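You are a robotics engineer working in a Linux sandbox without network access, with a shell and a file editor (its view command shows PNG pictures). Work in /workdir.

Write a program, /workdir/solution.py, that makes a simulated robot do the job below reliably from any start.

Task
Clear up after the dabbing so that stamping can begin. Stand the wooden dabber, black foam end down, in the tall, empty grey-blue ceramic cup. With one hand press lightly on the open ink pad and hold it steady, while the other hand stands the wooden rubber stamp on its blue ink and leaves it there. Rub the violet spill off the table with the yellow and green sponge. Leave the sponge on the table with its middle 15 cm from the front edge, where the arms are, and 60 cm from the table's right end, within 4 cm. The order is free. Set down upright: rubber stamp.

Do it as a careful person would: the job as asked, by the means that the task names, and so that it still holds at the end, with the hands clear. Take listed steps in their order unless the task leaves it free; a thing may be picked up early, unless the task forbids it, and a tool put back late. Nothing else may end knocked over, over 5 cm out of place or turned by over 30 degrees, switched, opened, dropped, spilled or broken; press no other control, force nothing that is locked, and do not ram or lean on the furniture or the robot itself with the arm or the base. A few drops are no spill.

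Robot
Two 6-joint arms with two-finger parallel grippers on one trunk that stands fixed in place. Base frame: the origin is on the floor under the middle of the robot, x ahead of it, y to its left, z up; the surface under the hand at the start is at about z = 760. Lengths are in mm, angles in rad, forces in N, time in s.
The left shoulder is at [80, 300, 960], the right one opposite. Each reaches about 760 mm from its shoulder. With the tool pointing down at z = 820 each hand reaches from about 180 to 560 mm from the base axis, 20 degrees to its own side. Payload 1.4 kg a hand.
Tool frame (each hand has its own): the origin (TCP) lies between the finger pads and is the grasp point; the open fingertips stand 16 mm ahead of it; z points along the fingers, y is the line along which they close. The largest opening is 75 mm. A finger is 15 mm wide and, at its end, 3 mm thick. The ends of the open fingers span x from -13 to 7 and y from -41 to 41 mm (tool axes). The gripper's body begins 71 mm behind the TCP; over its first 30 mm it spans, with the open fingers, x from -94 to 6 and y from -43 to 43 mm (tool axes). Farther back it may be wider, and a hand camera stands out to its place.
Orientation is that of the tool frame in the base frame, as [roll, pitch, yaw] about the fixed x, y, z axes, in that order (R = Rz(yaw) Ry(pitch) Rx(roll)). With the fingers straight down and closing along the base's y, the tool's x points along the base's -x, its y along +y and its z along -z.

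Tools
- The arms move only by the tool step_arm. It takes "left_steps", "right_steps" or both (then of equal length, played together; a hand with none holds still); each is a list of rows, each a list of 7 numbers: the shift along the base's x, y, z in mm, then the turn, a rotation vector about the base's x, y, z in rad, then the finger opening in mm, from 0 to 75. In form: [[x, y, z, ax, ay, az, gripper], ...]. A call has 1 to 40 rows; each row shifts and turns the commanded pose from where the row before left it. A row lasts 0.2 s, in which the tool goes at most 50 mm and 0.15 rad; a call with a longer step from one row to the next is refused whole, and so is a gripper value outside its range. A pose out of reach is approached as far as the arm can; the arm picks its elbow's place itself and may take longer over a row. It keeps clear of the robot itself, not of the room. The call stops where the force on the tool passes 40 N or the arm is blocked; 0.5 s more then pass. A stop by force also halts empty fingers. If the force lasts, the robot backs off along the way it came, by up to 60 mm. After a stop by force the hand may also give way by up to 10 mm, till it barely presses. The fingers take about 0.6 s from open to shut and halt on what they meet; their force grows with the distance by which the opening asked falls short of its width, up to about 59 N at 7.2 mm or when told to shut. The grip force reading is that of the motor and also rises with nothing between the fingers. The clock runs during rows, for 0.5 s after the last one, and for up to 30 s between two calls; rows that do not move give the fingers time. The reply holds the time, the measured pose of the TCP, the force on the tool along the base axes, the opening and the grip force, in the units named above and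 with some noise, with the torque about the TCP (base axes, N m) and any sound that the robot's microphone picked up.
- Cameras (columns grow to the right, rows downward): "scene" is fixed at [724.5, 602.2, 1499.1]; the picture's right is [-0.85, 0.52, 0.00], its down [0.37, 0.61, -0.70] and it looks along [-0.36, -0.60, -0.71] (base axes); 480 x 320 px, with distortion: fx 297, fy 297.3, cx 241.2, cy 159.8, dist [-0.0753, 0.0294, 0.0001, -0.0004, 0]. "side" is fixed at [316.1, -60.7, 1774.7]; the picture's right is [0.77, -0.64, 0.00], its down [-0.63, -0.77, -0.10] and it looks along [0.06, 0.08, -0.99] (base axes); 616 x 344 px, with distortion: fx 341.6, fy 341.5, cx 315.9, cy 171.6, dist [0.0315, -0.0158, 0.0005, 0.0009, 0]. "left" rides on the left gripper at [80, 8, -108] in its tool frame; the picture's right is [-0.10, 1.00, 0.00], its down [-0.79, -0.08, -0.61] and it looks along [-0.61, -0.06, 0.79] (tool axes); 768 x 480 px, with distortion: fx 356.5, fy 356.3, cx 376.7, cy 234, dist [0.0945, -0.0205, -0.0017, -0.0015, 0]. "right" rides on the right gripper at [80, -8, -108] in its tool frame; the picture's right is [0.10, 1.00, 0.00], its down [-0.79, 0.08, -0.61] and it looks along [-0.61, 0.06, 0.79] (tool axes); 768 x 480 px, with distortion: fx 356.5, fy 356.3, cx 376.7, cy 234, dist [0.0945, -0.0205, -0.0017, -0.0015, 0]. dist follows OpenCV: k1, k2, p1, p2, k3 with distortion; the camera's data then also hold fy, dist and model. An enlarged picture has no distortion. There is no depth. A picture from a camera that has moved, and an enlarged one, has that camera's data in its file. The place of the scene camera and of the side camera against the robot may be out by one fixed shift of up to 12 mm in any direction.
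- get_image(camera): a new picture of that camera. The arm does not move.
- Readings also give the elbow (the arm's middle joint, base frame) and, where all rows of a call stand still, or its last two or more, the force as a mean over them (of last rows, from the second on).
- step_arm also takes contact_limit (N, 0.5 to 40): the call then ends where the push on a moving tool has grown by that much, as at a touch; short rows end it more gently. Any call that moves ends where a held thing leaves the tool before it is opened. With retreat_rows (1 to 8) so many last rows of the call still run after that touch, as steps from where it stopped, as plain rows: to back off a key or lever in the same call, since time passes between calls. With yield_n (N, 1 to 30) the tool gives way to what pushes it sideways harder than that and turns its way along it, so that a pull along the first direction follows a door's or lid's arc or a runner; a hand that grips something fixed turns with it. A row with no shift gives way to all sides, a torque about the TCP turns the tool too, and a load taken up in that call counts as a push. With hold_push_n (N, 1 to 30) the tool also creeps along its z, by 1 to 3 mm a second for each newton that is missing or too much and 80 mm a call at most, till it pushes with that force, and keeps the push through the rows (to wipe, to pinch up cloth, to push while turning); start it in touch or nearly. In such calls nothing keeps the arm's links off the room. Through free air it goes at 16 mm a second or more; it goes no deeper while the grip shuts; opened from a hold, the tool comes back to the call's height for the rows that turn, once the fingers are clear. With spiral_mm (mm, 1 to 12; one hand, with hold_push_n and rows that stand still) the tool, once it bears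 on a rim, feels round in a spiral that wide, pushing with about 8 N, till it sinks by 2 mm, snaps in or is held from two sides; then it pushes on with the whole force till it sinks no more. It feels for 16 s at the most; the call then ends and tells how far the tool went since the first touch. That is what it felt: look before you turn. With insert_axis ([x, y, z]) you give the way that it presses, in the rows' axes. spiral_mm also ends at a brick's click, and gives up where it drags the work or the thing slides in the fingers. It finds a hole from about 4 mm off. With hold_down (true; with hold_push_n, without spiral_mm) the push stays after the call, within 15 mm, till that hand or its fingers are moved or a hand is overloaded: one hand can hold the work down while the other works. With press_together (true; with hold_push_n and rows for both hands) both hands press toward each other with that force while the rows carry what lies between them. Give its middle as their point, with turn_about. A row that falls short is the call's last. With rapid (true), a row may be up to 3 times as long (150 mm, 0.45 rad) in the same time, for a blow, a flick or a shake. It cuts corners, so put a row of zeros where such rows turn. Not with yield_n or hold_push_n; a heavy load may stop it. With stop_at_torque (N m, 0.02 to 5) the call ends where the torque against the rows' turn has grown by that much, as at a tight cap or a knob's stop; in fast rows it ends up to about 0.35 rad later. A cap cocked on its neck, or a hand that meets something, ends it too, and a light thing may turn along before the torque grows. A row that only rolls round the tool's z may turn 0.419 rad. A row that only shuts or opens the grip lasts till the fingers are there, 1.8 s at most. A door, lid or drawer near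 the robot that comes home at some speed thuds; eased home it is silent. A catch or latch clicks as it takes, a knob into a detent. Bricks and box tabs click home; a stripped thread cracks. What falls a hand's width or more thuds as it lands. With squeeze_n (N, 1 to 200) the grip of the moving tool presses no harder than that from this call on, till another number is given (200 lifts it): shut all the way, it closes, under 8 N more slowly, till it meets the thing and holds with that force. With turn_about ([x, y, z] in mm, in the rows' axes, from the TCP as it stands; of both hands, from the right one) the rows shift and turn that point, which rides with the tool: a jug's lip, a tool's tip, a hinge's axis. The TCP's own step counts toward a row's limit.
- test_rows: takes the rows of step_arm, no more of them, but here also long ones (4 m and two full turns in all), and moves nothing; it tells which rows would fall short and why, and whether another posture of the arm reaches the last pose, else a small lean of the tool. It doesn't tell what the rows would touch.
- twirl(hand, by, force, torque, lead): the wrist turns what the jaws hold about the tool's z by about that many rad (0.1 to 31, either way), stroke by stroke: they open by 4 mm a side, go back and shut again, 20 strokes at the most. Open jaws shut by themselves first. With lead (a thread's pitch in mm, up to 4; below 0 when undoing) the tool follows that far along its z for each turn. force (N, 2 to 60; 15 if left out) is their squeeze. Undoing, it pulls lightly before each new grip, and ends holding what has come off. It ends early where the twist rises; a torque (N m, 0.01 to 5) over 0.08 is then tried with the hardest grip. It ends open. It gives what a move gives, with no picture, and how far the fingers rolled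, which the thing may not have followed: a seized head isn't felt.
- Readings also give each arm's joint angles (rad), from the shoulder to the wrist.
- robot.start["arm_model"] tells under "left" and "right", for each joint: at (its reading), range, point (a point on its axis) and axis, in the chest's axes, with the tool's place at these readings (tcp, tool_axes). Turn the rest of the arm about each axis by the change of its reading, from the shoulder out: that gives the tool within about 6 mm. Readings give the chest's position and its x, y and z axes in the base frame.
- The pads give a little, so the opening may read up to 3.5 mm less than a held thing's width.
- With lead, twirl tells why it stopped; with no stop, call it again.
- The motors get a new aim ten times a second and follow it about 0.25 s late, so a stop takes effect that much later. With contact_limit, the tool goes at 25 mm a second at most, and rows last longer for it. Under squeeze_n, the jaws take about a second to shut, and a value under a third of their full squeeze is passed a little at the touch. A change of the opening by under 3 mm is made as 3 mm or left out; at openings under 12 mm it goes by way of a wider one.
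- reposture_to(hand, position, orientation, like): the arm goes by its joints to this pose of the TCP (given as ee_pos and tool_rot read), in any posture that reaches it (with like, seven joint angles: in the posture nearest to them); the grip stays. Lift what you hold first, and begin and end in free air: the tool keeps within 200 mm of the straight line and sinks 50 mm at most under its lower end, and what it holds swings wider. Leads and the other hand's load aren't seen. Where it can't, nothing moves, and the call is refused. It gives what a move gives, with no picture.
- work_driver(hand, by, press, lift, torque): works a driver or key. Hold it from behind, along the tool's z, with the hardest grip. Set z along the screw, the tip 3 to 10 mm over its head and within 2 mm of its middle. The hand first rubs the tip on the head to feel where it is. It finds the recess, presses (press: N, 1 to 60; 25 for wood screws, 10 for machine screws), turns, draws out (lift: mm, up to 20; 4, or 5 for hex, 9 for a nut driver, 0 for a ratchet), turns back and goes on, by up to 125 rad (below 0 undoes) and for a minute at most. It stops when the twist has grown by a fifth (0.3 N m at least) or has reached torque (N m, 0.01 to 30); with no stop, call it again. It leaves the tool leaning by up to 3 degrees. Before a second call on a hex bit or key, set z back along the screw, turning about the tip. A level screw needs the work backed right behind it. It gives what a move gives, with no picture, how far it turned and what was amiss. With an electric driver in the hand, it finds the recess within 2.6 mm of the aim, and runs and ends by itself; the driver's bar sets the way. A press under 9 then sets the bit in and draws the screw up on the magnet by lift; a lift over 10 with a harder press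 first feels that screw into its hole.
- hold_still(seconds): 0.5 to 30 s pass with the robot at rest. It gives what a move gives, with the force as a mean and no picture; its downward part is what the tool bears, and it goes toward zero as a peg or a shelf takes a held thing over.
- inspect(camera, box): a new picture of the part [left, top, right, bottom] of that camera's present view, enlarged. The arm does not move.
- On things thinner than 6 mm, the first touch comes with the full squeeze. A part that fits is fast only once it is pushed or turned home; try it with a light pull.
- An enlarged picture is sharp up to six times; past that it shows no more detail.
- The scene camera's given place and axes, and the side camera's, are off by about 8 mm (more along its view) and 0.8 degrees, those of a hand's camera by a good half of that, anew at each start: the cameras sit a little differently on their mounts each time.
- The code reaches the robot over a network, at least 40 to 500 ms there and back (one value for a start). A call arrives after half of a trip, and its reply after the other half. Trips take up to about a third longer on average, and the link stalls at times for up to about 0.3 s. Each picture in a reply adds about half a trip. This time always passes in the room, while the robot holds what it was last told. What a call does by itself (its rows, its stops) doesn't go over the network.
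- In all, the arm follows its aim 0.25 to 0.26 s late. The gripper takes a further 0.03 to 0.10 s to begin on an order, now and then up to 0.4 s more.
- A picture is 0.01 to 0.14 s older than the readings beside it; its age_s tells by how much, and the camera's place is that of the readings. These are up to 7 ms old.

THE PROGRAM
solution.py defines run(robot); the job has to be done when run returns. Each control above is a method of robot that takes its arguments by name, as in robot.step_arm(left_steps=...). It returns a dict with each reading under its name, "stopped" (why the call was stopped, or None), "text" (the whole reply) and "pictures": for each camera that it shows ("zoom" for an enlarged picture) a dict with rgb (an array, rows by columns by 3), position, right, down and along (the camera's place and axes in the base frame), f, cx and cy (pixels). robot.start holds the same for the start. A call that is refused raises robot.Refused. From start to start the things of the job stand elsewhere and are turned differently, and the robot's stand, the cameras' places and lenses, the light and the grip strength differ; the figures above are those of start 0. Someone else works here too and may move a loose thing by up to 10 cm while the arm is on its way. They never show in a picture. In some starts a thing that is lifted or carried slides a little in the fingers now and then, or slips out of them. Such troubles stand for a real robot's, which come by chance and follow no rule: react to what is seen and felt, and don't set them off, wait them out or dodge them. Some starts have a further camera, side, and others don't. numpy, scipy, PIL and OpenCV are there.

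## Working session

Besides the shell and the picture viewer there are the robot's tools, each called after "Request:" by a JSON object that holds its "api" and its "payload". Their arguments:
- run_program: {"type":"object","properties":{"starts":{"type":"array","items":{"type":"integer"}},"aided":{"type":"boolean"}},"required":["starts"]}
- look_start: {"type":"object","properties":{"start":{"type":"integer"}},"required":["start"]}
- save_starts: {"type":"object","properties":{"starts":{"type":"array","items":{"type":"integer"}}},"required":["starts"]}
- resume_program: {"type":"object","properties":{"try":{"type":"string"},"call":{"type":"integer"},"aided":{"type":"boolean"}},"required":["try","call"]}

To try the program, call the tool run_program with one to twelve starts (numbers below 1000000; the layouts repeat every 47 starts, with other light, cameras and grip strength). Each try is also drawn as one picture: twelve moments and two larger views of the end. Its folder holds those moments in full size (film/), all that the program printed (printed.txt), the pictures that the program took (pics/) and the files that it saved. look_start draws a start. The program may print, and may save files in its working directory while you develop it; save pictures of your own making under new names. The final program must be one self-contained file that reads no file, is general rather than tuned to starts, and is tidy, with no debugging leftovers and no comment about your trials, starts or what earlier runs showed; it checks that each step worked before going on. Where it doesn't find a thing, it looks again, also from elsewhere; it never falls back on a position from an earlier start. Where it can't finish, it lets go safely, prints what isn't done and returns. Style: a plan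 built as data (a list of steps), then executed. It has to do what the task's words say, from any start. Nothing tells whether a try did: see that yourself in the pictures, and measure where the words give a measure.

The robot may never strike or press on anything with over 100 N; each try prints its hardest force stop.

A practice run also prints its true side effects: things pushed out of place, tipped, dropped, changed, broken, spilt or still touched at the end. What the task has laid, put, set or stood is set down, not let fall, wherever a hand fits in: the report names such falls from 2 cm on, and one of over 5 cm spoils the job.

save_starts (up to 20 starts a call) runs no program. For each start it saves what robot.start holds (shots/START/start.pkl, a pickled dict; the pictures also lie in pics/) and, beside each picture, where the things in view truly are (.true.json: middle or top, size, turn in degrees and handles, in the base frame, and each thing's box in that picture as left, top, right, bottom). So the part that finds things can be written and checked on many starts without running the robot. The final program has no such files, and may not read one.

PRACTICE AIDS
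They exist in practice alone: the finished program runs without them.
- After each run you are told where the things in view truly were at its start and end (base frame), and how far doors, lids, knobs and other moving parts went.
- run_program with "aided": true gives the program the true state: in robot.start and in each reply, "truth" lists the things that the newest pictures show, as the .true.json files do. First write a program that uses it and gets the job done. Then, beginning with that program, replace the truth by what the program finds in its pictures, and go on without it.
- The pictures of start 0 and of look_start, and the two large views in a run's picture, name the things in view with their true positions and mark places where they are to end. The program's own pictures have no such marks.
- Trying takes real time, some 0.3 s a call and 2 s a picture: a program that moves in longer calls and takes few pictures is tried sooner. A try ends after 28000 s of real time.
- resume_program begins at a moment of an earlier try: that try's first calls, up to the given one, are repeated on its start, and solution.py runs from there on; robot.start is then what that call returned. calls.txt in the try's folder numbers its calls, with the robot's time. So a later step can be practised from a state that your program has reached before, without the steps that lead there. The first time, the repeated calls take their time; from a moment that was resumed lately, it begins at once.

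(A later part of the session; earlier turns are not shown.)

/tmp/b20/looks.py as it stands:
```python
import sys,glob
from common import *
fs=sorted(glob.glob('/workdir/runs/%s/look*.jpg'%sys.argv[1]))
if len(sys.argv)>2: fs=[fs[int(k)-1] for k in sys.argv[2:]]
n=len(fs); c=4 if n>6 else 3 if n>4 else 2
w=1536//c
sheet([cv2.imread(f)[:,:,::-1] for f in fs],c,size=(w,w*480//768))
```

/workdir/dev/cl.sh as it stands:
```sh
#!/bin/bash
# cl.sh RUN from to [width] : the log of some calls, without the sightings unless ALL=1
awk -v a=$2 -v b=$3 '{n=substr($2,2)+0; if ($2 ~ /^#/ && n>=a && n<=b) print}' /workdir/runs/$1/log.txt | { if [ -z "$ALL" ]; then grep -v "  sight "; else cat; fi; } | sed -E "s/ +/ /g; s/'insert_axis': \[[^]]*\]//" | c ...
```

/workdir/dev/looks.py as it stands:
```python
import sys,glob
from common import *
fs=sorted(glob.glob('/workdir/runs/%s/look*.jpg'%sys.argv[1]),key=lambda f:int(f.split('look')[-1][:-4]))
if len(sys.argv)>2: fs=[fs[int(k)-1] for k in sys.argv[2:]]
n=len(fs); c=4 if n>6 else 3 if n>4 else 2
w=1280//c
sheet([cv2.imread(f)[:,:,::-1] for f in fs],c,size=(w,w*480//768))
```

```bash
cd /workdir/dev; ALL=1 ./cl.sh 044_start300075 55 80 260
```

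```text
 70.2 #55 NOTE stains scene [5452, 2956, 47628]
 70.2 #57 NOTE stains side [5388, 2316, 45308]
 73.7 #58 r 10 [ 51.1 296.6 -81.1] -> [310.9 -34.8 892.1] F [-2.5 -4.7 -0.5] w 74.5 0.1 
 73.7 #59 sight right stamp OK [0.82, 0.9, 1.41] [-4.7 -3.3 2.5] err [-5. 2.5 2. ] tilt 0
 73.7 #59 sight right cup OK [0.85, 0.89, 0.86] [2.6 0.3 2.2] err [-2.7 4.2 0.5] tilt 0
 73.7 #59 sight right pad OK [0.96, 0.69, 3.75] [-3.7 1.5 1.5] err [-5.1 3.6 0. ] tilt 0
 73.7 #59 sight right sponge OK [1.0, 0.93, 0.58] [ 1.6 -0.2 -1.7] err [-3.5 3.2 0. ] tilt None
 73.7 #59 look 11 right None 0.00 cam [ 0.9 -1. -0.5] [ 0.1 1. -1. 1.8 -0.2 -1.6] 
 73.7 #59 NOTE stains right [3532, 4192, 39356]
 76.7 #60 r 10 [ -48.9 -293.4 76.4] -> [ 266.5 -324. 971.4] F [3.9 1. 1.7] w 74.5 0.0 
 80.6 #61 r 12 [155.5 108.8 -82.7] -> [ 416.5 -219.3 886.5] F [-5.3 -2.1 -0.1] w 74.5 0.1 
 80.6 #62 sight right sponge OK [1.0, 1.0, 0.82] [-2. -2.5 0.5] err [-3.8 3. 0. ] tilt None
 80.6 #62 look 12 right sponge 1.00 cam [ 0.8 0.3 -0.2] [ 0.1 0.9 -1. 1.7 -0. -1.6] 
 82.6 #63 r 2 [ 16.7 16.7 -40.5] -> [ 437. -201.3 850.3] F [-2.2 -2.1 1.6] w 74.5 0.1 
 82.6 #64 sight right sponge OK [1.0, 0.82, 0.84] [ 0.6 -1.1 -0.2] err [-3.7 2.9 0. ] tilt None
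 82.6 #64 look 13 right sponge 0.82 cam [0.3 0.7 0. ] [ 0.1 0.9 -0.9 1.6 0. -1.6] 
 84.1 #65 r 3 [ -1.9 1.6 -25.7] -> [ 436. -199.7 823.4] F [-1.7 -0.8 1.6] w 74.5 0.2 
 84.1 #66 sight right sponge OK [0.99, 1.0, 0.36] [ 0.2 -0.4 -0.7] err [-3.6 2.8 0. ] tilt None
 84.1 #66 look 14 right None 0.00 cam [0.1 0.9 0.3] [ 0.1 0.8 -0.9 1.6 0. -1.6] 
 86.0 #67 r 5 [ 1.6 6.1 -38.4] -> [ 438.7 -193. 785.8] F [-0.8 -1. 1.8] w 74.5 0.1 
 87.8 #68 r 5 [0. 0. 0.] -> [ 438.3 -192.7 785.1] F [-0.1 -1.3 -0.6] w 56.3 3.2 {'squeeze_n': 35} stopped in row 2 (right hand): the held thing left the tool; the commanded pose is now the measured one 
 89.3 #69 r 3 [0. 0. 0.] -> [ 438.3 -192.6 785.1] F [-0.1 0.1 -0.6] w 74.5 0.2 
 91.3 #70 NOTE moved sponge [-3. -4. 30.] to [ 437. -197. 806.] tilt None
 91.3 #70 r 7 [ -3.3 -10.2 60.1] -> [ 430.7 -201.8 837.1] F [ 3.4 2.2 -1.5] w 74.5 0.1 
 92.4 #71 NOTE moved sponge [ -7. -18. 50.] to [ 430. -215. 856.] tilt None
 92.4 #71 r 2 [ -8.2 -16.3 50.3] -> [ 423.1 -219.2 887. ] F [-0.1 0.9 -2.4] w 74.5 0.0 
 92.4 #72 NOTE moved sponge [-1. 0. 2.] to [ 429. -215. 858.] tilt None
 92.4 #72 sight right pad OK [0.99, 0.64, 1.8] [2.6 0.2 4.3] err [-5.4 3.4 0. ] tilt 0
 92.4 #72 sight right sponge NO [0.16, 1.0, 8.66] [-28.2 25.2 6. ] err [ 7.4 24.8 -82. ] tilt None
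 92.4 #72 sight right sponge NO [0.32, 1.0, 3.34] [-11.3 -13.4 2.8] err [-12.8 57.8 -82. ] tilt None
 92.4 #72 sight right sponge NO [0.13, 0.94, 1.21] [2.5 5. 2.9] err [ 30.2 26.9 -82. ] tilt None
 92.4 #72 sight right sponge NO [0.17, 1.0, 30.59] [ 26.1 112.5 8. ] err [ -1.6 23.2 -82. ] tilt None
 92.4 #72 sight right sponge NO [0.16, 0.9, 13.99] [-3.1 2.2 4. ] err [ 44.6 39.8 -82. ] tilt None
 92.4 #72 sight right sponge NO [0.13, 0.98, 14.16] [-3.4 -9. 4.9] err [-21.5 74.3 -82. ] tilt None
 92.4 #72 sight right sponge NO [0.25, 1.0, 21.91] [38.1 97.4 5. ] err [-12.8 43.9 -82. ] tilt None
 92.4 #72 look 15 right sponge 0.00 cam [-0.2 0.9 -0.3] [ 0.2 0.8 -0.8 1.6 -0.2 -1.6] 
 95.7 #73 NOTE moved sponge [-95. 12. 22.] to [ 334. -203. 880.] tilt None
 95.7 #73 r 5 [-104.7 14.2 14.2] -> [ 323.2 -207.4 909.2] F [ 4.9 -1.1 1. ] w 74.5 0.0 
 95.7 #74 NOTE moved sponge [-3. -3. 0.] to [ 331. -206. 880.] tilt None
 95.7 #74 sight right pad NO [0.51, 1.0, 0.82] [-0.6 4.1 1.3] err [-5.4 3.4 0. ] tilt 0
 95.7 #74 sight right sponge NO [0.14, 1.0, 4.55] [-25.9 43.5 1.8] err [ 105.4 15.8 -104. ] tilt None
 95.7 #74 sight right sponge NO [0.27, 0.98, 5.29] [-1.8 5.3 0.9] err [ 86.4 47.7 -104. ] tilt None
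 95.7 #74 sight right sponge NO [0.12, 1.0, 8.59] [ 34.3 -40.6 8.1] err [ 25.3 82.8 -104. ] tilt None
 95.7 #74 sight right sponge NO [0.21, 1.0, 2.43] [ 2.1 -1. 6. ] err [ 53.3 47.3 -104. ] tilt None
 95.7 #74 sight right sponge NO [0.37, 1.0, 1.31] [ 1.8 -9.1 2.1] err [ 18.5 107.4 -104. ] tilt None
 95.7 #74 sight right sponge NO [0.4, 1.0, 0.39] [-7.2 -3.7 -0.5] err [ 86.1 67.7 -104. ] tilt None
 95.7 #74 sight right sponge NO [0.21, 0.94, 17.63] [-17.8 -4.4 5.1] err [ 118.9 66.7 -104. ] tilt None
 95.7 #74 look 16 right sponge 0.00 cam [-0.1 0.5 -0.2] [ 0.2 0.8 -0.8 1.6 -0.2 -1.6] 
 99.5 #75 NOTE moved sponge [-503. -157. -840.] to [-172. -363. 40.] tilt None
 99.5 #75 r 10 [ -59.9 -122.6 59.4] -> [ 259.2 -326.4 968. ] F [-2.5 1.2 -1.5] w 74.5 0.0 _grip_force: 0.0
 99.5 #76 NOTE moved sponge [ -4. -41. -5.] to [-176. -404. 35.] tilt None
 99.5 #76 sight scene sponge NO [0.0, 1.0, 0.0] [0. 0. 0.] err [612.4 213.8 741. ] tilt None
 99.5 #77 NOTE moved sponge [ 12. -9. -19.] to [-164. -413. 16.] tilt None
 99.5 #77 sight side sponge NO [0.0, 1.0, 0.0] [0. 0. 0.] err [600.4 222.8 760. ] tilt None
 99.5 #78 sight side sponge NO [0.09, 1.0, 0.13] [-3.5 5.1 -0.5] err [1157.5 456.5 760. ] tilt None
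 99.5 #79 sight side sponge NO [0.09, 1.0, 0.83] [-10.2 8.5 9.5] err [1176.5 452.9 760. ] tilt None
 99.5 #80 sight side sponge NO [0.06, 1.0, 1.0] [ 3.3 0.4 -8.8] err [1203.9 468. 760. ] tilt None
```

```bash
cd /workdir/dev; cat p6_handle.py
```

```text
from p5_eyes import *


# ---------------------------------------------------------------- taking and setting down

def grasps_at(heights, headings, tilts, liked, leans=(0,)):
    """Tool poses on a thing's upright axis, and how much each is disliked; a lean lowers one finger."""
    height, *angles = (x.ravel() for x in np.meshgrid(heights, headings, tilts, leans))
    heading, tilt, lean = rad(angles)
    turns = aimed(heading, tilt) @ spin(np.outer(lean, [1, 0, 0]))
    useful = (height == heights[0]) | (np.abs(np.sin(heading)) < 0.1)
    return (Pose(np.outer(height + 19 * np.abs(lean), UP) + turns @ [3.0, 0, 0], turns)[useful],
            (0.25 * np.abs(tilt - rad(liked)) + 2 * np.abs(lean) + 0.2 * (height != heights[0]))[useful])


GRASPS = {"dabber": grasps_at((90, 66, 44), range(0, 360, 10), range(-140, 141, 10), 35),
          "stamp": grasps_at((61,), range(0, 360, 10), range(-130, 131, 7), 30),
          "sponge": grasps_at((24,), (0, 180), range(-45, 46, 5), 15, range(-16, 17, 4))}
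# Finger openings to take a thing, to hold it and to leave it, and the least and most at which it is held.
GRIPS = {"dabber": (46, 0, 30, 3, 13), "stamp": (66, 0, 60, 22, 35), "sponge": (75, 24, 75, 17, 40)}
SQUEEZE = 35
FINGERTIP = np.array([[-5.0, 0, 15.5], [7.0, 0, 15.5]])


def backed_off(tools, share=1.0):
    """The poses from which the fingers go round a thing."""
    return tools.shifted(share * (22 * UP - 40 * tools.turn[..., 2]))


def seated(name, grasps):
    """The grasps once a thing has settled in the fingers: the sponge turns its flat sides to them."""
    if name != "sponge":
        return grasps
    across = grasps.turn[..., 1]
    return Pose(grasps.at, spin(np.cross(across, np.sign(across[..., 1:2]) * [0, 1, 0])) @ grasps.turn)


def tip_height(tools):
    """How far the fingertips are above the table."""
    return tools(FINGERTIP)[..., 2].min(-1) - TABLE_Z


def pairs(poses, grasps):
    return Pose.row([Pose(poses.at[:, None], poses.turn[:, None]) * grasps])


# Where a thing is to go. poses() gives the poses that will do; the support is looked at first; the thing comes
# down from rise above; other holds the balls of the other arm, if that is yet to move.
Target = namedtuple("Target", "poses support rise other", defaults=(None, 40, None))


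class Handler:
    """Takes things and sets them down."""

    def __init__(self, belief, arms, eyes):
        self.belief, self.arms, self.eyes = belief, arms, eyes
        self.blot = np.zeros((0, 3))

    def over_rim(self, tools):
        """How much higher the tool must stay for the opened fingers to clear the cup's rim."""
        balls = gripper_balls(GRIPS["dabber"][2])[:FINGER_BALLS]
        middles = self.belief.things["cup"].inverse()(tools(balls[:, :3]))
        near = np.abs(norm(middles[..., :2], axis=-1) - 32.5) < balls[:, 3] + 6
        return np.where(near, CUP_RIM + 2 + balls[:, 3] - middles[..., 2], 0).max(-1).clip(0)

    def floor(self, name, pose):
        """How high above the table the fingertips must stay at a thing: it may have fallen onto the pad."""
        height = self.eyes.support(pose(MIDDLE[name]))
        return height + 3 if height else 0.0

    def ease(self, hand, name, poses, grasps, support=None, rise=40, other=None):
        """A table of how easily a thing at each pose is taken or left with each grasp."""
        tools = pairs(poses, grasps)
        ease = np.where(np.abs(tools.turn[:, 2, 1]) < 0.3, 1.0, 0.0)
        if support == "cup":
            ease *= ramp(self.over_rim(tools), 15, 0)
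        opening = GRIPS[name][2 if support else 0]
        touching = (name, "pad" if self.floor(name, poses[0]) else support)
        for stage in (tools, tools.shifted(rise * UP), backed_off(tools)):
            if ease.any():
                there = self.arms.ease(hand, stage[ease > 0], opening, touching, other)
                ease[ease > 0] = np.minimum(ease[ease > 0], there)
        return ease.reshape(len(poses), len(grasps))

    def face(self, name):
        """How a thing is to rest: upright, but the sponge as it lies."""
        return RESTS[name][int(name == "sponge" and self.belief.things[name].turn[2, 2] < 0)][0]

    def grasps(self, name, pose):
        """The grasps for a thing that rests in that pose, raised till the fingertips are above what it lies on."""
        tools = pose * self.face(name) * GRASPS[name][0]
        lift = self.floor(name, pose) + 1 - tip_height(tools)
        return pose.inverse() * tools.shifted(np.outer(lift.clip(0, 20), UP))

    def takings(self, hand, name):
        """The grasps for a thing where it is, and how easy and how disliked each of them is."""
        pose = self.belief.things[name]
        grasps = self.grasps(name, pose)
        dislike = GRASPS[name][1] + np.abs((pose * grasps).turn[:, 2, 1])
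        return grasps, self.ease(hand, name, Pose.row([pose]), grasps)[0], dislike

    def choose(self, hands, name, leave):
        """The best way to move a thing, with leave(hand, grasps) to rate the other end: (ease, hand, grasp)."""
        choices = []
        for hand in hands:
            grasps, take, dislike = self.takings(hand, name)
            other = np.zeros(len(take))
            if take.any():
                other[take > 0] = leave(hand, seated(name, grasps[take > 0])).max(0)
            ease = np.minimum(take, other)
            score = np.where(ease > 0, ease + 0.15 * (take + other) - dislike, -9)
            choices.append((score.max(), ease[np.argmax(score)], hand, grasps[np.argmax(score)]))
        return max(choices, key=lambda choice: choice[0])[1:]

    def leaving(self, name, target):
        return lambda hand, grasps: self.ease(hand, name, target.poses(), grasps,
                                              target.support, target.rise, target.other)

    def lies(self, name):
        return abs(self.belief.things[name].turn[2, 2]) < 0.7

    def free_spots(self, name, lying=False):
        """Poses for a thing on the bare table near the front edge: upright, or lying as it does now."""
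        places = patch(self.arms.front, np.arange(75, 260, 45), np.arange(-300, 301, 60)).reshape(-1, 3)
        others = self.arms.standing([name])
        room = np.min([distance_to(other, pose, places + 8 * UP) for other, pose in others.items()], 0)
        if len(self.blot):
            room = np.minimum(room, norm(places[:, None] - self.blot, axis=2).min(1))
        places = places[room > min(70, room.max() - 1)]
        places = places[np.argsort(norm(places - (self.belief.middle(name) + WORK_AREA) / 2, axis=1))[:10]]
        rest = resting(name, self.belief.things[name].turn) if lying else self.face(name)
        return Pose.row([all_round(place, 45) for place in places]) * rest

    def stopover(self, name, leave, first_hands, hands, lying=False):
        """The best place to put a thing so that it can be taken anew: (ease, target).

        For one that lies it is some gain to have its top point more toward the robot.
        """
        spots = self.free_spots(name, lying)
        anew = self.grasps(name, spots[0])

        def reach(hand, grasps, ease):
            good = np.argsort(-ease)[:np.count_nonzero(ease > 0.5 * ease.max())]
            good = good[::1 + len(good) // 60]
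            return np.minimum(self.ease(hand, name, spots, seated(name, grasps[good])), ease[good]).max(1, initial=0)

        even = anew[np.abs((spots[0] * anew).turn[:, 2, 1]) < 0.1]
        there = np.max([reach(hand, *self.takings(hand, name)[:2]) for hand in first_hands], 0)
        onward = np.max([reach(hand, even, leave(hand, even).max(0)) for hand in hands], 0)
        onward = np.maximum(onward, lying * (0.25 - 0.14 * spots.turn[:, 0, 2]))
        best = np.argmax(np.minimum(there, onward) + 0.1 * (there + onward))
        return min(there[best], onward[best]), Target(lambda: spots[[best]])

    def rearrange(self, name, leave, hands, ease=0.0):
        """Puts a thing down anew if that brings it within better reach; one that lies may have to be turned first."""
        better, spot = self.stopover(name, leave, SIDE, hands)
        if better <= ease + 0.1 and self.lies(name):
            upright = self.free_spots(name)[::3]
            better, spot = self.stopover(name, self.leaving(name, Target(lambda: upright)), SIDE, SIDE, lying=True)
        if better > ease + 0.1:
            self.arms.park(self.bring(name, spot, list(SIDE), stopovers=0))
        return better > ease + 0.1

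    def take(self, hand, name, grasp):
        """Takes a thing that the hand has just looked at and lifts it; tells whether it was still there."""
        arms, things = self.arms, self.belief.things
        _, shut, _, thinnest, thickest = GRIPS[name]
        before = self.belief.middle(name)
        arms.travel(hand, backed_off(things[name] * grasp), 6.0)
        if not self.eyes.look(hand, name)[1] or norm(self.belief.middle(name) - before) > 15:
            return False
        arms.arrive(hand, backed_off(things[name] * grasp, 0.65), 4.0, 10)
        self.eyes.look(hand)
        arms.line_up(hand, things[name] * grasp)
        arms.arrive(hand, things[name] * grasp, 2.5, 8)
        if tip_height(things[name] * grasp) < self.floor(name, things[name]) + 2:
            arms.touch_down(hand, 1.0, 3)
        arms.grip(hand, shut, 5, squeeze_n=SQUEEZE)
        if not (arms.holds(hand) and thinnest < arms.width(hand) < thickest):
            arms.grip(hand, GRIPS[name][0])
            arms.arrive(hand, backed_off(arms.tool(hand)), 12, 10)
            self.belief.put(name, things[name], 30)
            return False
        grip = seated(name, things[name].inverse() * arms.tool(hand)).inverse()
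        arms.held[hand] = name, grip.shifted([0, -grip(grasp.at)[1], 0])
        arms.dropped.discard(name)
        arms.rise(hand, 40)
        return True

    def pick(self, name, leave, hands, stopovers=3):
        """Gets a thing into one of the hands with a grasp that leave() rates well; gives the hand."""
        for hand, (held, grip) in list(self.arms.held.items()):
            if held == name and hand in hands and leave(hand, Pose.row([grip.inverse()])).max() > 0:
                return hand
            self.put_aside(hand)
            self.arms.park(hand)
        self.eyes.find(name)
        looked = None
        for _ in range(9):
            ease, hand, grasp = self.choose(hands, name, leave)
            if looked in hands and hand != looked:
                ease, hand, grasp = max((ease - 0.2, hand, grasp), self.choose([looked], name, leave),
                                        key=lambda choice: choice[0])
            if ease < 0.2 and stopovers and self.rearrange(name, leave, hands, ease):
                looked, stopovers = None, stopovers - 1
                continue
            if ease <= 0:
                raise Setback(f"the {name} is out of reach")
            if hand != looked:
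                if OTHER[hand] in hands:
                    self.arms.park(OTHER[hand])
                self.arms.opening[hand] = GRIPS[name][0]
                self.eyes.locate(hand, name, self.belief.things[name] * grasp)
                looked = hand
            elif self.take(hand, name, grasp):
                return hand
            else:
                self.eyes.locate(hand, name, self.belief.things[name] * grasp)
        raise Setback(f"the {name} could not be taken")

    def landing(self, hand, target):
        """The best tool pose to leave the thing, as it is held, at a target: (ease, pose).

        A hand drifts toward its shoulder as it rises, and must not press a finger into the sponge's side by that.
        """
        name, grip = self.arms.held[hand]
        tools = target.poses() * grip.inverse()
        ease = self.leaving(name, target)(hand, Pose.row([grip.inverse()]))[:, 0]
        turn = norm(spin_between(tools.turn, self.arms.tool(hand).turn), axis=1)
        outward = (tools.at - arm_base(hand)) * FLAT
        sideways = np.abs((tools.turn[..., 1] * outward).sum(1)) / norm(outward, axis=1)
        score = np.minimum(ease, 5 * ease - 1) - 0.1 * turn - 1.4 * sideways * (name == "sponge")
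        best = np.argmax(np.where(ease > 0, score, -9))
        return ease[best], tools[best]

    def hover(self, hand, target):
        """Carries the held thing to just above its target, and makes sure that the support is still there."""
        arms = self.arms
        for _ in range(3):
            if target.support:
                self.eyes.locate(hand, target.support, self.landing(hand, target)[1].shifted(target.rise * UP))
            else:
                self.eyes.look(hand)
            ease, tool = self.landing(hand, target)
            if ease <= 0:
                raise Setback(f"the {arms.held[hand][0]} cannot be brought to its place as it is held")
            arms.travel(hand, tool.shifted(target.rise * UP), 6.0)
            if not target.support:
                self.eyes.look(hand)
            if not target.support or self.eyes.unmoved(hand, target.support):
                return
        raise Setback(f"the {target.support} is not where it was seen")

    def set_down(self, hand, target, guard=lambda: None):
        """Stands the held thing at its target, unless guard() objects, opens the fingers and backs off."""
        arms = self.arms
        self.hover(hand, target)
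        name, grip = arms.held[hand]
        tools, now = target.poses() * grip.inverse(), arms.tool(hand)
        away = norm(tools.at - now.at, axis=1) + 100 * norm(spin_between(tools.turn, now.turn), axis=1)
        tool = tools[np.argmin(away)]
        arms.arrive(hand, tool.shifted(target.rise * UP), 3.0)
        arms.arrive(hand, tool.shifted(14 * UP), 3.0, 10)
        guard()
        arms.touch_down(hand, 2.2, 13)
        if arms.tool(hand).at[2] > tool.at[2] + 20:
            raise Setback(f"the {name} does not get down to its place")
        if target.support == "cup":
            self.belief.put("cup", self.belief.things["cup"], 5)
        self.release(hand, tool)

    def release(self, hand, tool):
        """Opens the fingers, with the tool taken to be at that pose, and lifts them off."""
        name, grip = self.arms.held.pop(hand)
        self.belief.put(name, tool * grip, 6)
        self.arms.grip(hand, GRIPS[name][2], 4)
        self.arms.rise(hand, 40)

    def bring(self, name, target, hands, stopovers=3):
        """Brings a thing to its target; gives the hand that did it."""
        hand = self.pick(name, self.leaving(name, target), hands, stopovers)
        self.set_down(hand, target)
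        return hand

    def put_aside(self, hand):
        """Stands the held thing on a free spot of the table."""
        spots = self.free_spots(self.arms.held[hand][0])
        self.set_down(hand, Target(lambda: spots))
```

```bash
cd /workdir/dev; python3 looks.py 044_start300075 13 14 15 16; sed -n 66,72p ../runs/044_start300075/calls.txt | cut -c1-600; cat p4_rig.py
```

```text
66 84.2 s get_image
67 86.0 s step_arm
68 87.8 s step_arm
69 89.3 s step_arm
70 91.3 s step_arm
71 92.4 s step_arm
72 92.6 s get_image
from p3b_table import *


# ---------------------------------------------------------------- moving the arms

class Setback(Exception):
    """A move or a check did not go as planned."""


# A setback, or a fit or a plan that was left with nothing to work on.
TROUBLES = (Setback, ArithmeticError, LookupError, ValueError, cv2.error)


class Robot:
    """The robot's controls, with a refused call turned into a setback."""

    def __init__(self, robot):
        self.robot, self.start = robot, robot.start

    def __getattr__(self, name):
        def call(**arguments):
            try:
                return getattr(self.robot, name)(**arguments)
            except self.robot.Refused as refusal:
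                raise Setback(f"{name} was refused: {refusal}") from refusal
        return call


class Arms:
    """The two arms: where they truly are, what they can reach without touching anything, and their moves."""

    def __init__(self, robot, belief):
        self.robot, self.belief, self.readings = robot, belief, robot.start
        self.opening = dict.fromkeys(SIDE, 75.0)
        self.held, self.dropped, self.pressing = {}, set(), set()
        self.front, self.blocked = None, {hand: [] for hand in SIDE}
        self.chance = np.random.default_rng(0)

    def width(self, hand):
        return float(self.readings[hand + "_grip_width"])

    def reading(self, hand):
        return Pose(self.readings[hand + "_ee_pos"],
                    Rotation.from_euler("xyz", self.readings[hand + "_tool_rot"]).as_matrix())

    def tool(self, hand):
        return self.belief.as_true(hand, self.reading(hand))

    def joints(self, hand, tools):
        return joints_for(hand, tools) - self.belief.error[hand][6:]

    def balls(self, hand, tools=None, opening=None):
        """Balls that fill an arm as it stands, or in all of some poses."""
        tools = Pose.row([self.tool(hand)]) if tools is None else tools
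        middles, radii = arm_balls(hand, self.joints(hand, tools), tools,
                                   self.width(hand) if opening is None else opening)
        return middles.reshape(-1, 3), np.tile(radii, len(tools))

    def load(self, hand, tools):
        """Points on the thing that a hand holds."""
        name, grip = self.held[hand]
        return tools(grip(shape_points(name)))

    def bulk(self, hand):
        """Balls that fill an arm and its load as they stand."""
        middles, radii = self.balls(hand)
        load = self.load(hand, self.tool(hand)) if hand in self.held else np.zeros((0, 3))
        return np.vstack([middles, load]), np.append(radii, np.zeros(len(load)))

    def standing(self, but=()):
        carried = [name for name, _ in self.held.values()]
        return {name: pose for name, pose in self.belief.things.items() if name not in (*but, *carried)}

    def clearance(self, hand, joints, tools, opening, touching=(), other=None, gone=()):
        """How near an arm and its load come to anything but the things that fingers and load are to touch.

        To plan ahead, give the balls of the other arm and the things that will be gone by then.
        """
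        middles, radii = arm_balls(hand, joints, tools, opening)
        other = other or self.bulk(OTHER[hand])
        gaps = [(middles[:, TIP_BALLS:, 2] - radii[TIP_BALLS:]).min(1) - TABLE_Z + 12,
                ball_gap(middles, radii, other) - 10]
        fixtures = [("stand", Pose(np.zeros(3)))] + [("clutter", self.front)] * (self.front is not None)
        gaps += [(distance_to(name, pose, middles[:, :-5]) - radii[:-5]).min(1) for name, pose in fixtures]
        body = slice(FINGER_BALLS, len(radii))
        if hand in self.held:
            load = self.load(hand, tools)
            gaps.append(0.5 * self.front.inverse()(load.mean(1))[:, 0])
            gaps.append(ball_gap(load, np.zeros(load.shape[1]), other) + (5 if touching else -10))
            middles, radii = np.concatenate([middles, load], 1), np.append(radii, np.zeros(load.shape[1]))
        for name, pose in self.standing(gone).items():
            part = body if name in touching else slice(None)
            gap = (distance_to(name, pose, middles[:, part]) - radii[part]).min(1) + 8 * (name in touching)
            gaps.append(gap * 30 / (30 + max(self.belief.doubt(name) - 5, 0)))
        return np.min(gaps, 0)

    def ease(self, hand, tools, opening, touching=(), other=None, gone=()):
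        """For each tool pose: 1 if it is well in reach and clear of everything, down to 0 if it won't do."""
        joints = self.joints(hand, tools)
        ease = ramp(joint_slack(joints), 0.0, 0.3)
        for known in self.blocked[hand]:
            ease *= ramp(norm(joints - known, axis=1), 0.15, 0.6)
        for part in np.array_split(np.flatnonzero(ease), 1 + np.count_nonzero(ease) // 400):
            if len(part):
                gap = self.clearance(hand, joints[part], tools[part], opening, touching, other, gone)
                ease[part] = np.minimum(ease[part], ramp(gap, 3, 35))
        return ease

    def holds(self, hand):
        return self.width(hand) > 2.5 and self.readings[hand + "_grip_force"] > 2.0

    def send(self, hand, rows, **options):
        """Plays rows of shifts and turns; tells whether they ran through."""
        rows = [[*map(float, row), float(self.opening[hand])] for row in rows]
        for first in range(0, len(rows), 40):
            self.readings = self.robot.step_arm(**{hand + "_steps": rows[first:first + 40]}, **options)
            stopped = self.readings["stopped"]
            if stopped and self.held:
                self.readings = self.robot.hold_still(seconds=0.8)
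            self.check_grips()
            if stopped and "held thing left" not in stopped:
                raise Setback(f"the {hand} arm was stopped: {stopped}")
            if stopped:
                return False
        return True

    def check_grips(self):
        """Objects if a load is gone; a grip that has gone slack gets a moment to take hold again."""
        for hand in list(self.held):
            for _ in range(3):
                if not self.holds(hand):
                    self.readings = self.robot.hold_still(seconds=0.8)
            if not self.holds(hand):
                name, grip = self.held.pop(hand)
                self.dropped.add(name)
                self.belief.lose(name, self.tool(hand) * grip)
                raise Setback(f"the {name} slipped out of the fingers")

    def rows(self, hand, path, pace):
        """Rows that follow a row of poses at so many millimetres each."""
        path = self.belief.as_read(hand, path)
        effort = np.maximum(norm(np.diff(path.at, axis=0), axis=1),
                            300 * norm(spin_between(path.turn[:-1], path.turn[1:]), axis=1))
        marks = np.append(0, np.cumsum(effort / pace + 1e-6))
        times = np.linspace(0, marks[-1], int(np.ceil(marks[-1])) + 1)
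        places = np.column_stack([np.interp(times, marks, axis) for axis in path.at.T])
        turns = Slerp(marks, Rotation.from_matrix(path.turn))(times).as_matrix()
        return np.hstack([np.diff(places, axis=0), spin_between(turns[:-1], turns[1:])])

    def follow(self, hand, path, pace, **options):
        """Goes along a row of poses, and takes it up again after a false alarm of a lost load."""
        for _ in range(6):
            tool = self.tool(hand)
            if self.send(hand, self.rows(hand, Pose.row([tool, path]), pace), **options):
                return
            path = path[min(np.argmin(norm(path.at - self.tool(hand).at, axis=1)) + 1, len(path) - 1):]

    def arrive(self, hand, goal, within=2.0, pace=15):
        """Goes straight to a pose, and makes up for what the soft joints leave undone."""
        for _ in range(5):
            tool = self.tool(hand)
            if norm(goal.at - tool.at) < within and norm(spin_between(tool.turn, goal.turn)) < 0.015 * within:
                return
            self.follow(hand, Pose.row([goal]), pace)
        if norm(goal.at - self.tool(hand).at) > within + 8:
            self.blocked[hand].append(self.joints(hand, Pose.row([goal]))[0])
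            raise Setback(f"the {hand} hand does not get to its place")

    def line_up(self, hand, goal):
        """Centres the fingers on a pose, along the line on which they close."""
        for _ in range(6):
            tool = self.tool(hand)
            off = goal.inverse()(tool.at)[1]
            if abs(off) < 1.2:
                return
            self.follow(hand, Pose.row([tool.shifted(-off * goal.turn[:, 1])]), 10)

    def touch_down(self, hand, force, rows, way=-UP, **options):
        """Lets the tool sink till it bears on something."""
        self.send(hand, np.zeros((rows, 6)), hold_push_n=force, insert_axis=(way / norm(way)).tolist(), **options)

    def bear_on(self, hand, tool, force, rows, **options):
        """Lands the tool at a pose, and presses straight down there; the joints' play is taken up on the way."""
        way = sinking(hand, tool)
        self.arrive(hand, tool.shifted(24 * UP - 12 * way * FLAT), 2.5, 8)
        self.pressing.add(hand)
        self.touch_down(hand, force, rows, way, **options)

    def lift_off(self, hand):
        """Takes the push back the way it was made, and lifts the tool."""
        self.pressing.discard(hand)
        tool = self.tool(hand)
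        self.arrive(hand, tool.shifted(-30 * sinking(hand, tool)), 25, 6)
        self.arrive(hand, tool.shifted(40 * UP), 14, 10)

    def drag(self, hand, places, force):
        """Drags the tool, pressed down, from place to place; in the end takes the strain off the soft joints.

        A drag away from the arm would make the tool dig in, so it is eased up while it is strained that way.
        """
        soft = give(hand, self.tool(hand))
        digging = np.append(np.linalg.solve(soft[:2, :2], soft[2, :2]), 0)
        strain = np.zeros(3)

        def push(shift):
            path = np.linspace(strain, strain + shift, int(norm(shift) / 9) + 2)
            lift = (path @ digging * 20 / np.maximum(norm(path * FLAT, axis=1), 20)).clip(0)
            path[1:, 2] = lift[1:]
            before = self.reading(hand).at
            through = self.send(hand, np.pad(np.diff(path, axis=0), ((0, 0), (0, 3))))
            return through, (path[-1] - (self.reading(hand).at - before) * FLAT) * through

        for place in places:
            for share in (1.0, 0.85, 0.85):
                shift = share * (place - self.tool(hand).at) * FLAT
                if norm(shift) < 9 or norm(strain + shift * 0.2) > 70:
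                    break
                through, strain = push(shift)
                if not through or self.tool(hand).at[2] > place[2] + 9 + strain[2]:
                    self.touch_down(hand, force, 5, sinking(hand, self.tool(hand)))
        push(-strain)

    def rise(self, hand, by):
        self.arrive(hand, self.tool(hand).shifted(by * UP), 0.35 * by, by / 4)

    def detours(self, hand, ends):
        """Pairs of joint angles to pass near either end of a way: the arm raised or drawn back, then random ones."""
        raises = np.array([[0, -up - back, 1.3 * back, up - 0.3 * back, 0, 0]
                           for up, back in [(0, 0), (0.1, 0), (0.22, 0), (0.4, 0), (0.15, 0.4), (0.4, 0.5)]])
        vias = []
        for end in ends:
            drawn = Pose.row([end.shifted(0.4 * far * UP - far * end.turn[:, 2]) for far in (60, 140)])
            vias.append(np.vstack([self.joints(hand, Pose.row([end])) + raises, self.joints(hand, drawn)]))
        plain = np.array([(first, last) for first in vias[0] for last in vias[1]])
        yield plain
        for _ in range(3):
            yield plain + self.chance.normal([0, -0.2, 0, 0, 0, 0], [0.25, 0.2, 0.35, 0.35, 0.25, 0.2], plain.shape)

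    def route(self, hand, goal):
        """A way through the air that keeps high and clear of everything."""
        ends = Pose.row([self.tool(hand), goal])
        start, end = self.joints(hand, ends)
        blend = np.column_stack([np.interp(np.linspace(0, 1, 37), [0, 0.2, 0.8, 1], unit) for unit in np.eye(4)])
        best = (np.inf, None, -np.inf)
        for pairs in self.detours(hand, ends):
            for vias in pairs.clip(JOINT_LOW, JOINT_HIGH):
                joints = blend @ [start, *vias, end]
                tools = links_for(hand, joints + self.belief.error[hand][6:])[0]
                steps = np.diff(tools.at, axis=0, prepend=tools.at[:1])
                run, flat = np.cumsum(norm(steps, axis=1)), np.cumsum(norm(steps * FLAT, axis=1))
                high = tools(gripper_balls(0)[:, :3])[..., 2].min(1) - TABLE_Z
                want_high = np.minimum(high[0] + 0.8 * flat, high[-1] + 0.8 * (flat[-1] - flat)).clip(None, 125)
                cost = run[-1] + 8 * (want_high - high).max()
                if cost < best[0]:
                    gap = self.clearance(hand, joints, tools, max(self.width(hand), self.opening[hand]))
                    want_gap = np.minimum(gap[0] + 0.3 * run, gap[-1] + 0.3 * (run[-1] - run)).clip(None, 40)
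                    cost += 40 * (want_gap - gap).max()
                    if cost < best[0]:
                        best = (cost, tools, gap.min() - min(gap[0], gap[-1], 15))
            if best[2] > -2:
                break
        if best[2] < -9:
            raise Setback(f"no clear way for the {hand} arm")
        return best[1][1:]

    def travel(self, hand, goal, within=12.0):
        self.follow(hand, self.route(hand, goal), 24 if hand in self.held else 34)
        self.arrive(hand, goal, within)

    @staticmethod
    def rest(hand):
        return Pose([260, 330 * SIDE[hand], 970], aimed(0, 0))

    def park(self, hand):
        if norm(self.tool(hand).at - self.rest(hand).at) > 30:
            self.travel(hand, self.rest(hand), 25)

    def give_way(self, hand, other):
        """Swings a hand to its own side till it is well clear of where the other arm will be."""
        swung = nudged(hand, self.tool(hand), np.outer(rad(np.arange(0, 61, 6)) * SIDE[hand], np.eye(6)[0]))
        tools = Pose.row([swung, swung.shifted(70 * UP)])
        ease = np.mean([self.ease(hand, tools, self.width(hand), other=(other[0], other[1] + more))
                        for more in (-60, 10, 50)], 0)
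        best = np.argmax(ease - norm(tools.at - tools.at[0], axis=1) / 1500)
        if best:
            self.travel(hand, tools[best])

    def grip(self, hand, opening, rows=3, **options):
        """Moves the fingers evenly to an opening."""
        widths = np.linspace(self.width(hand), opening, rows + 1)[1:].clip(0, 75)
        steps = [[0.0] * 6 + [float(width)] for width in widths]
        self.readings = self.robot.step_arm(**{hand + "_steps": steps}, **options)
        self.opening[hand] = opening
```

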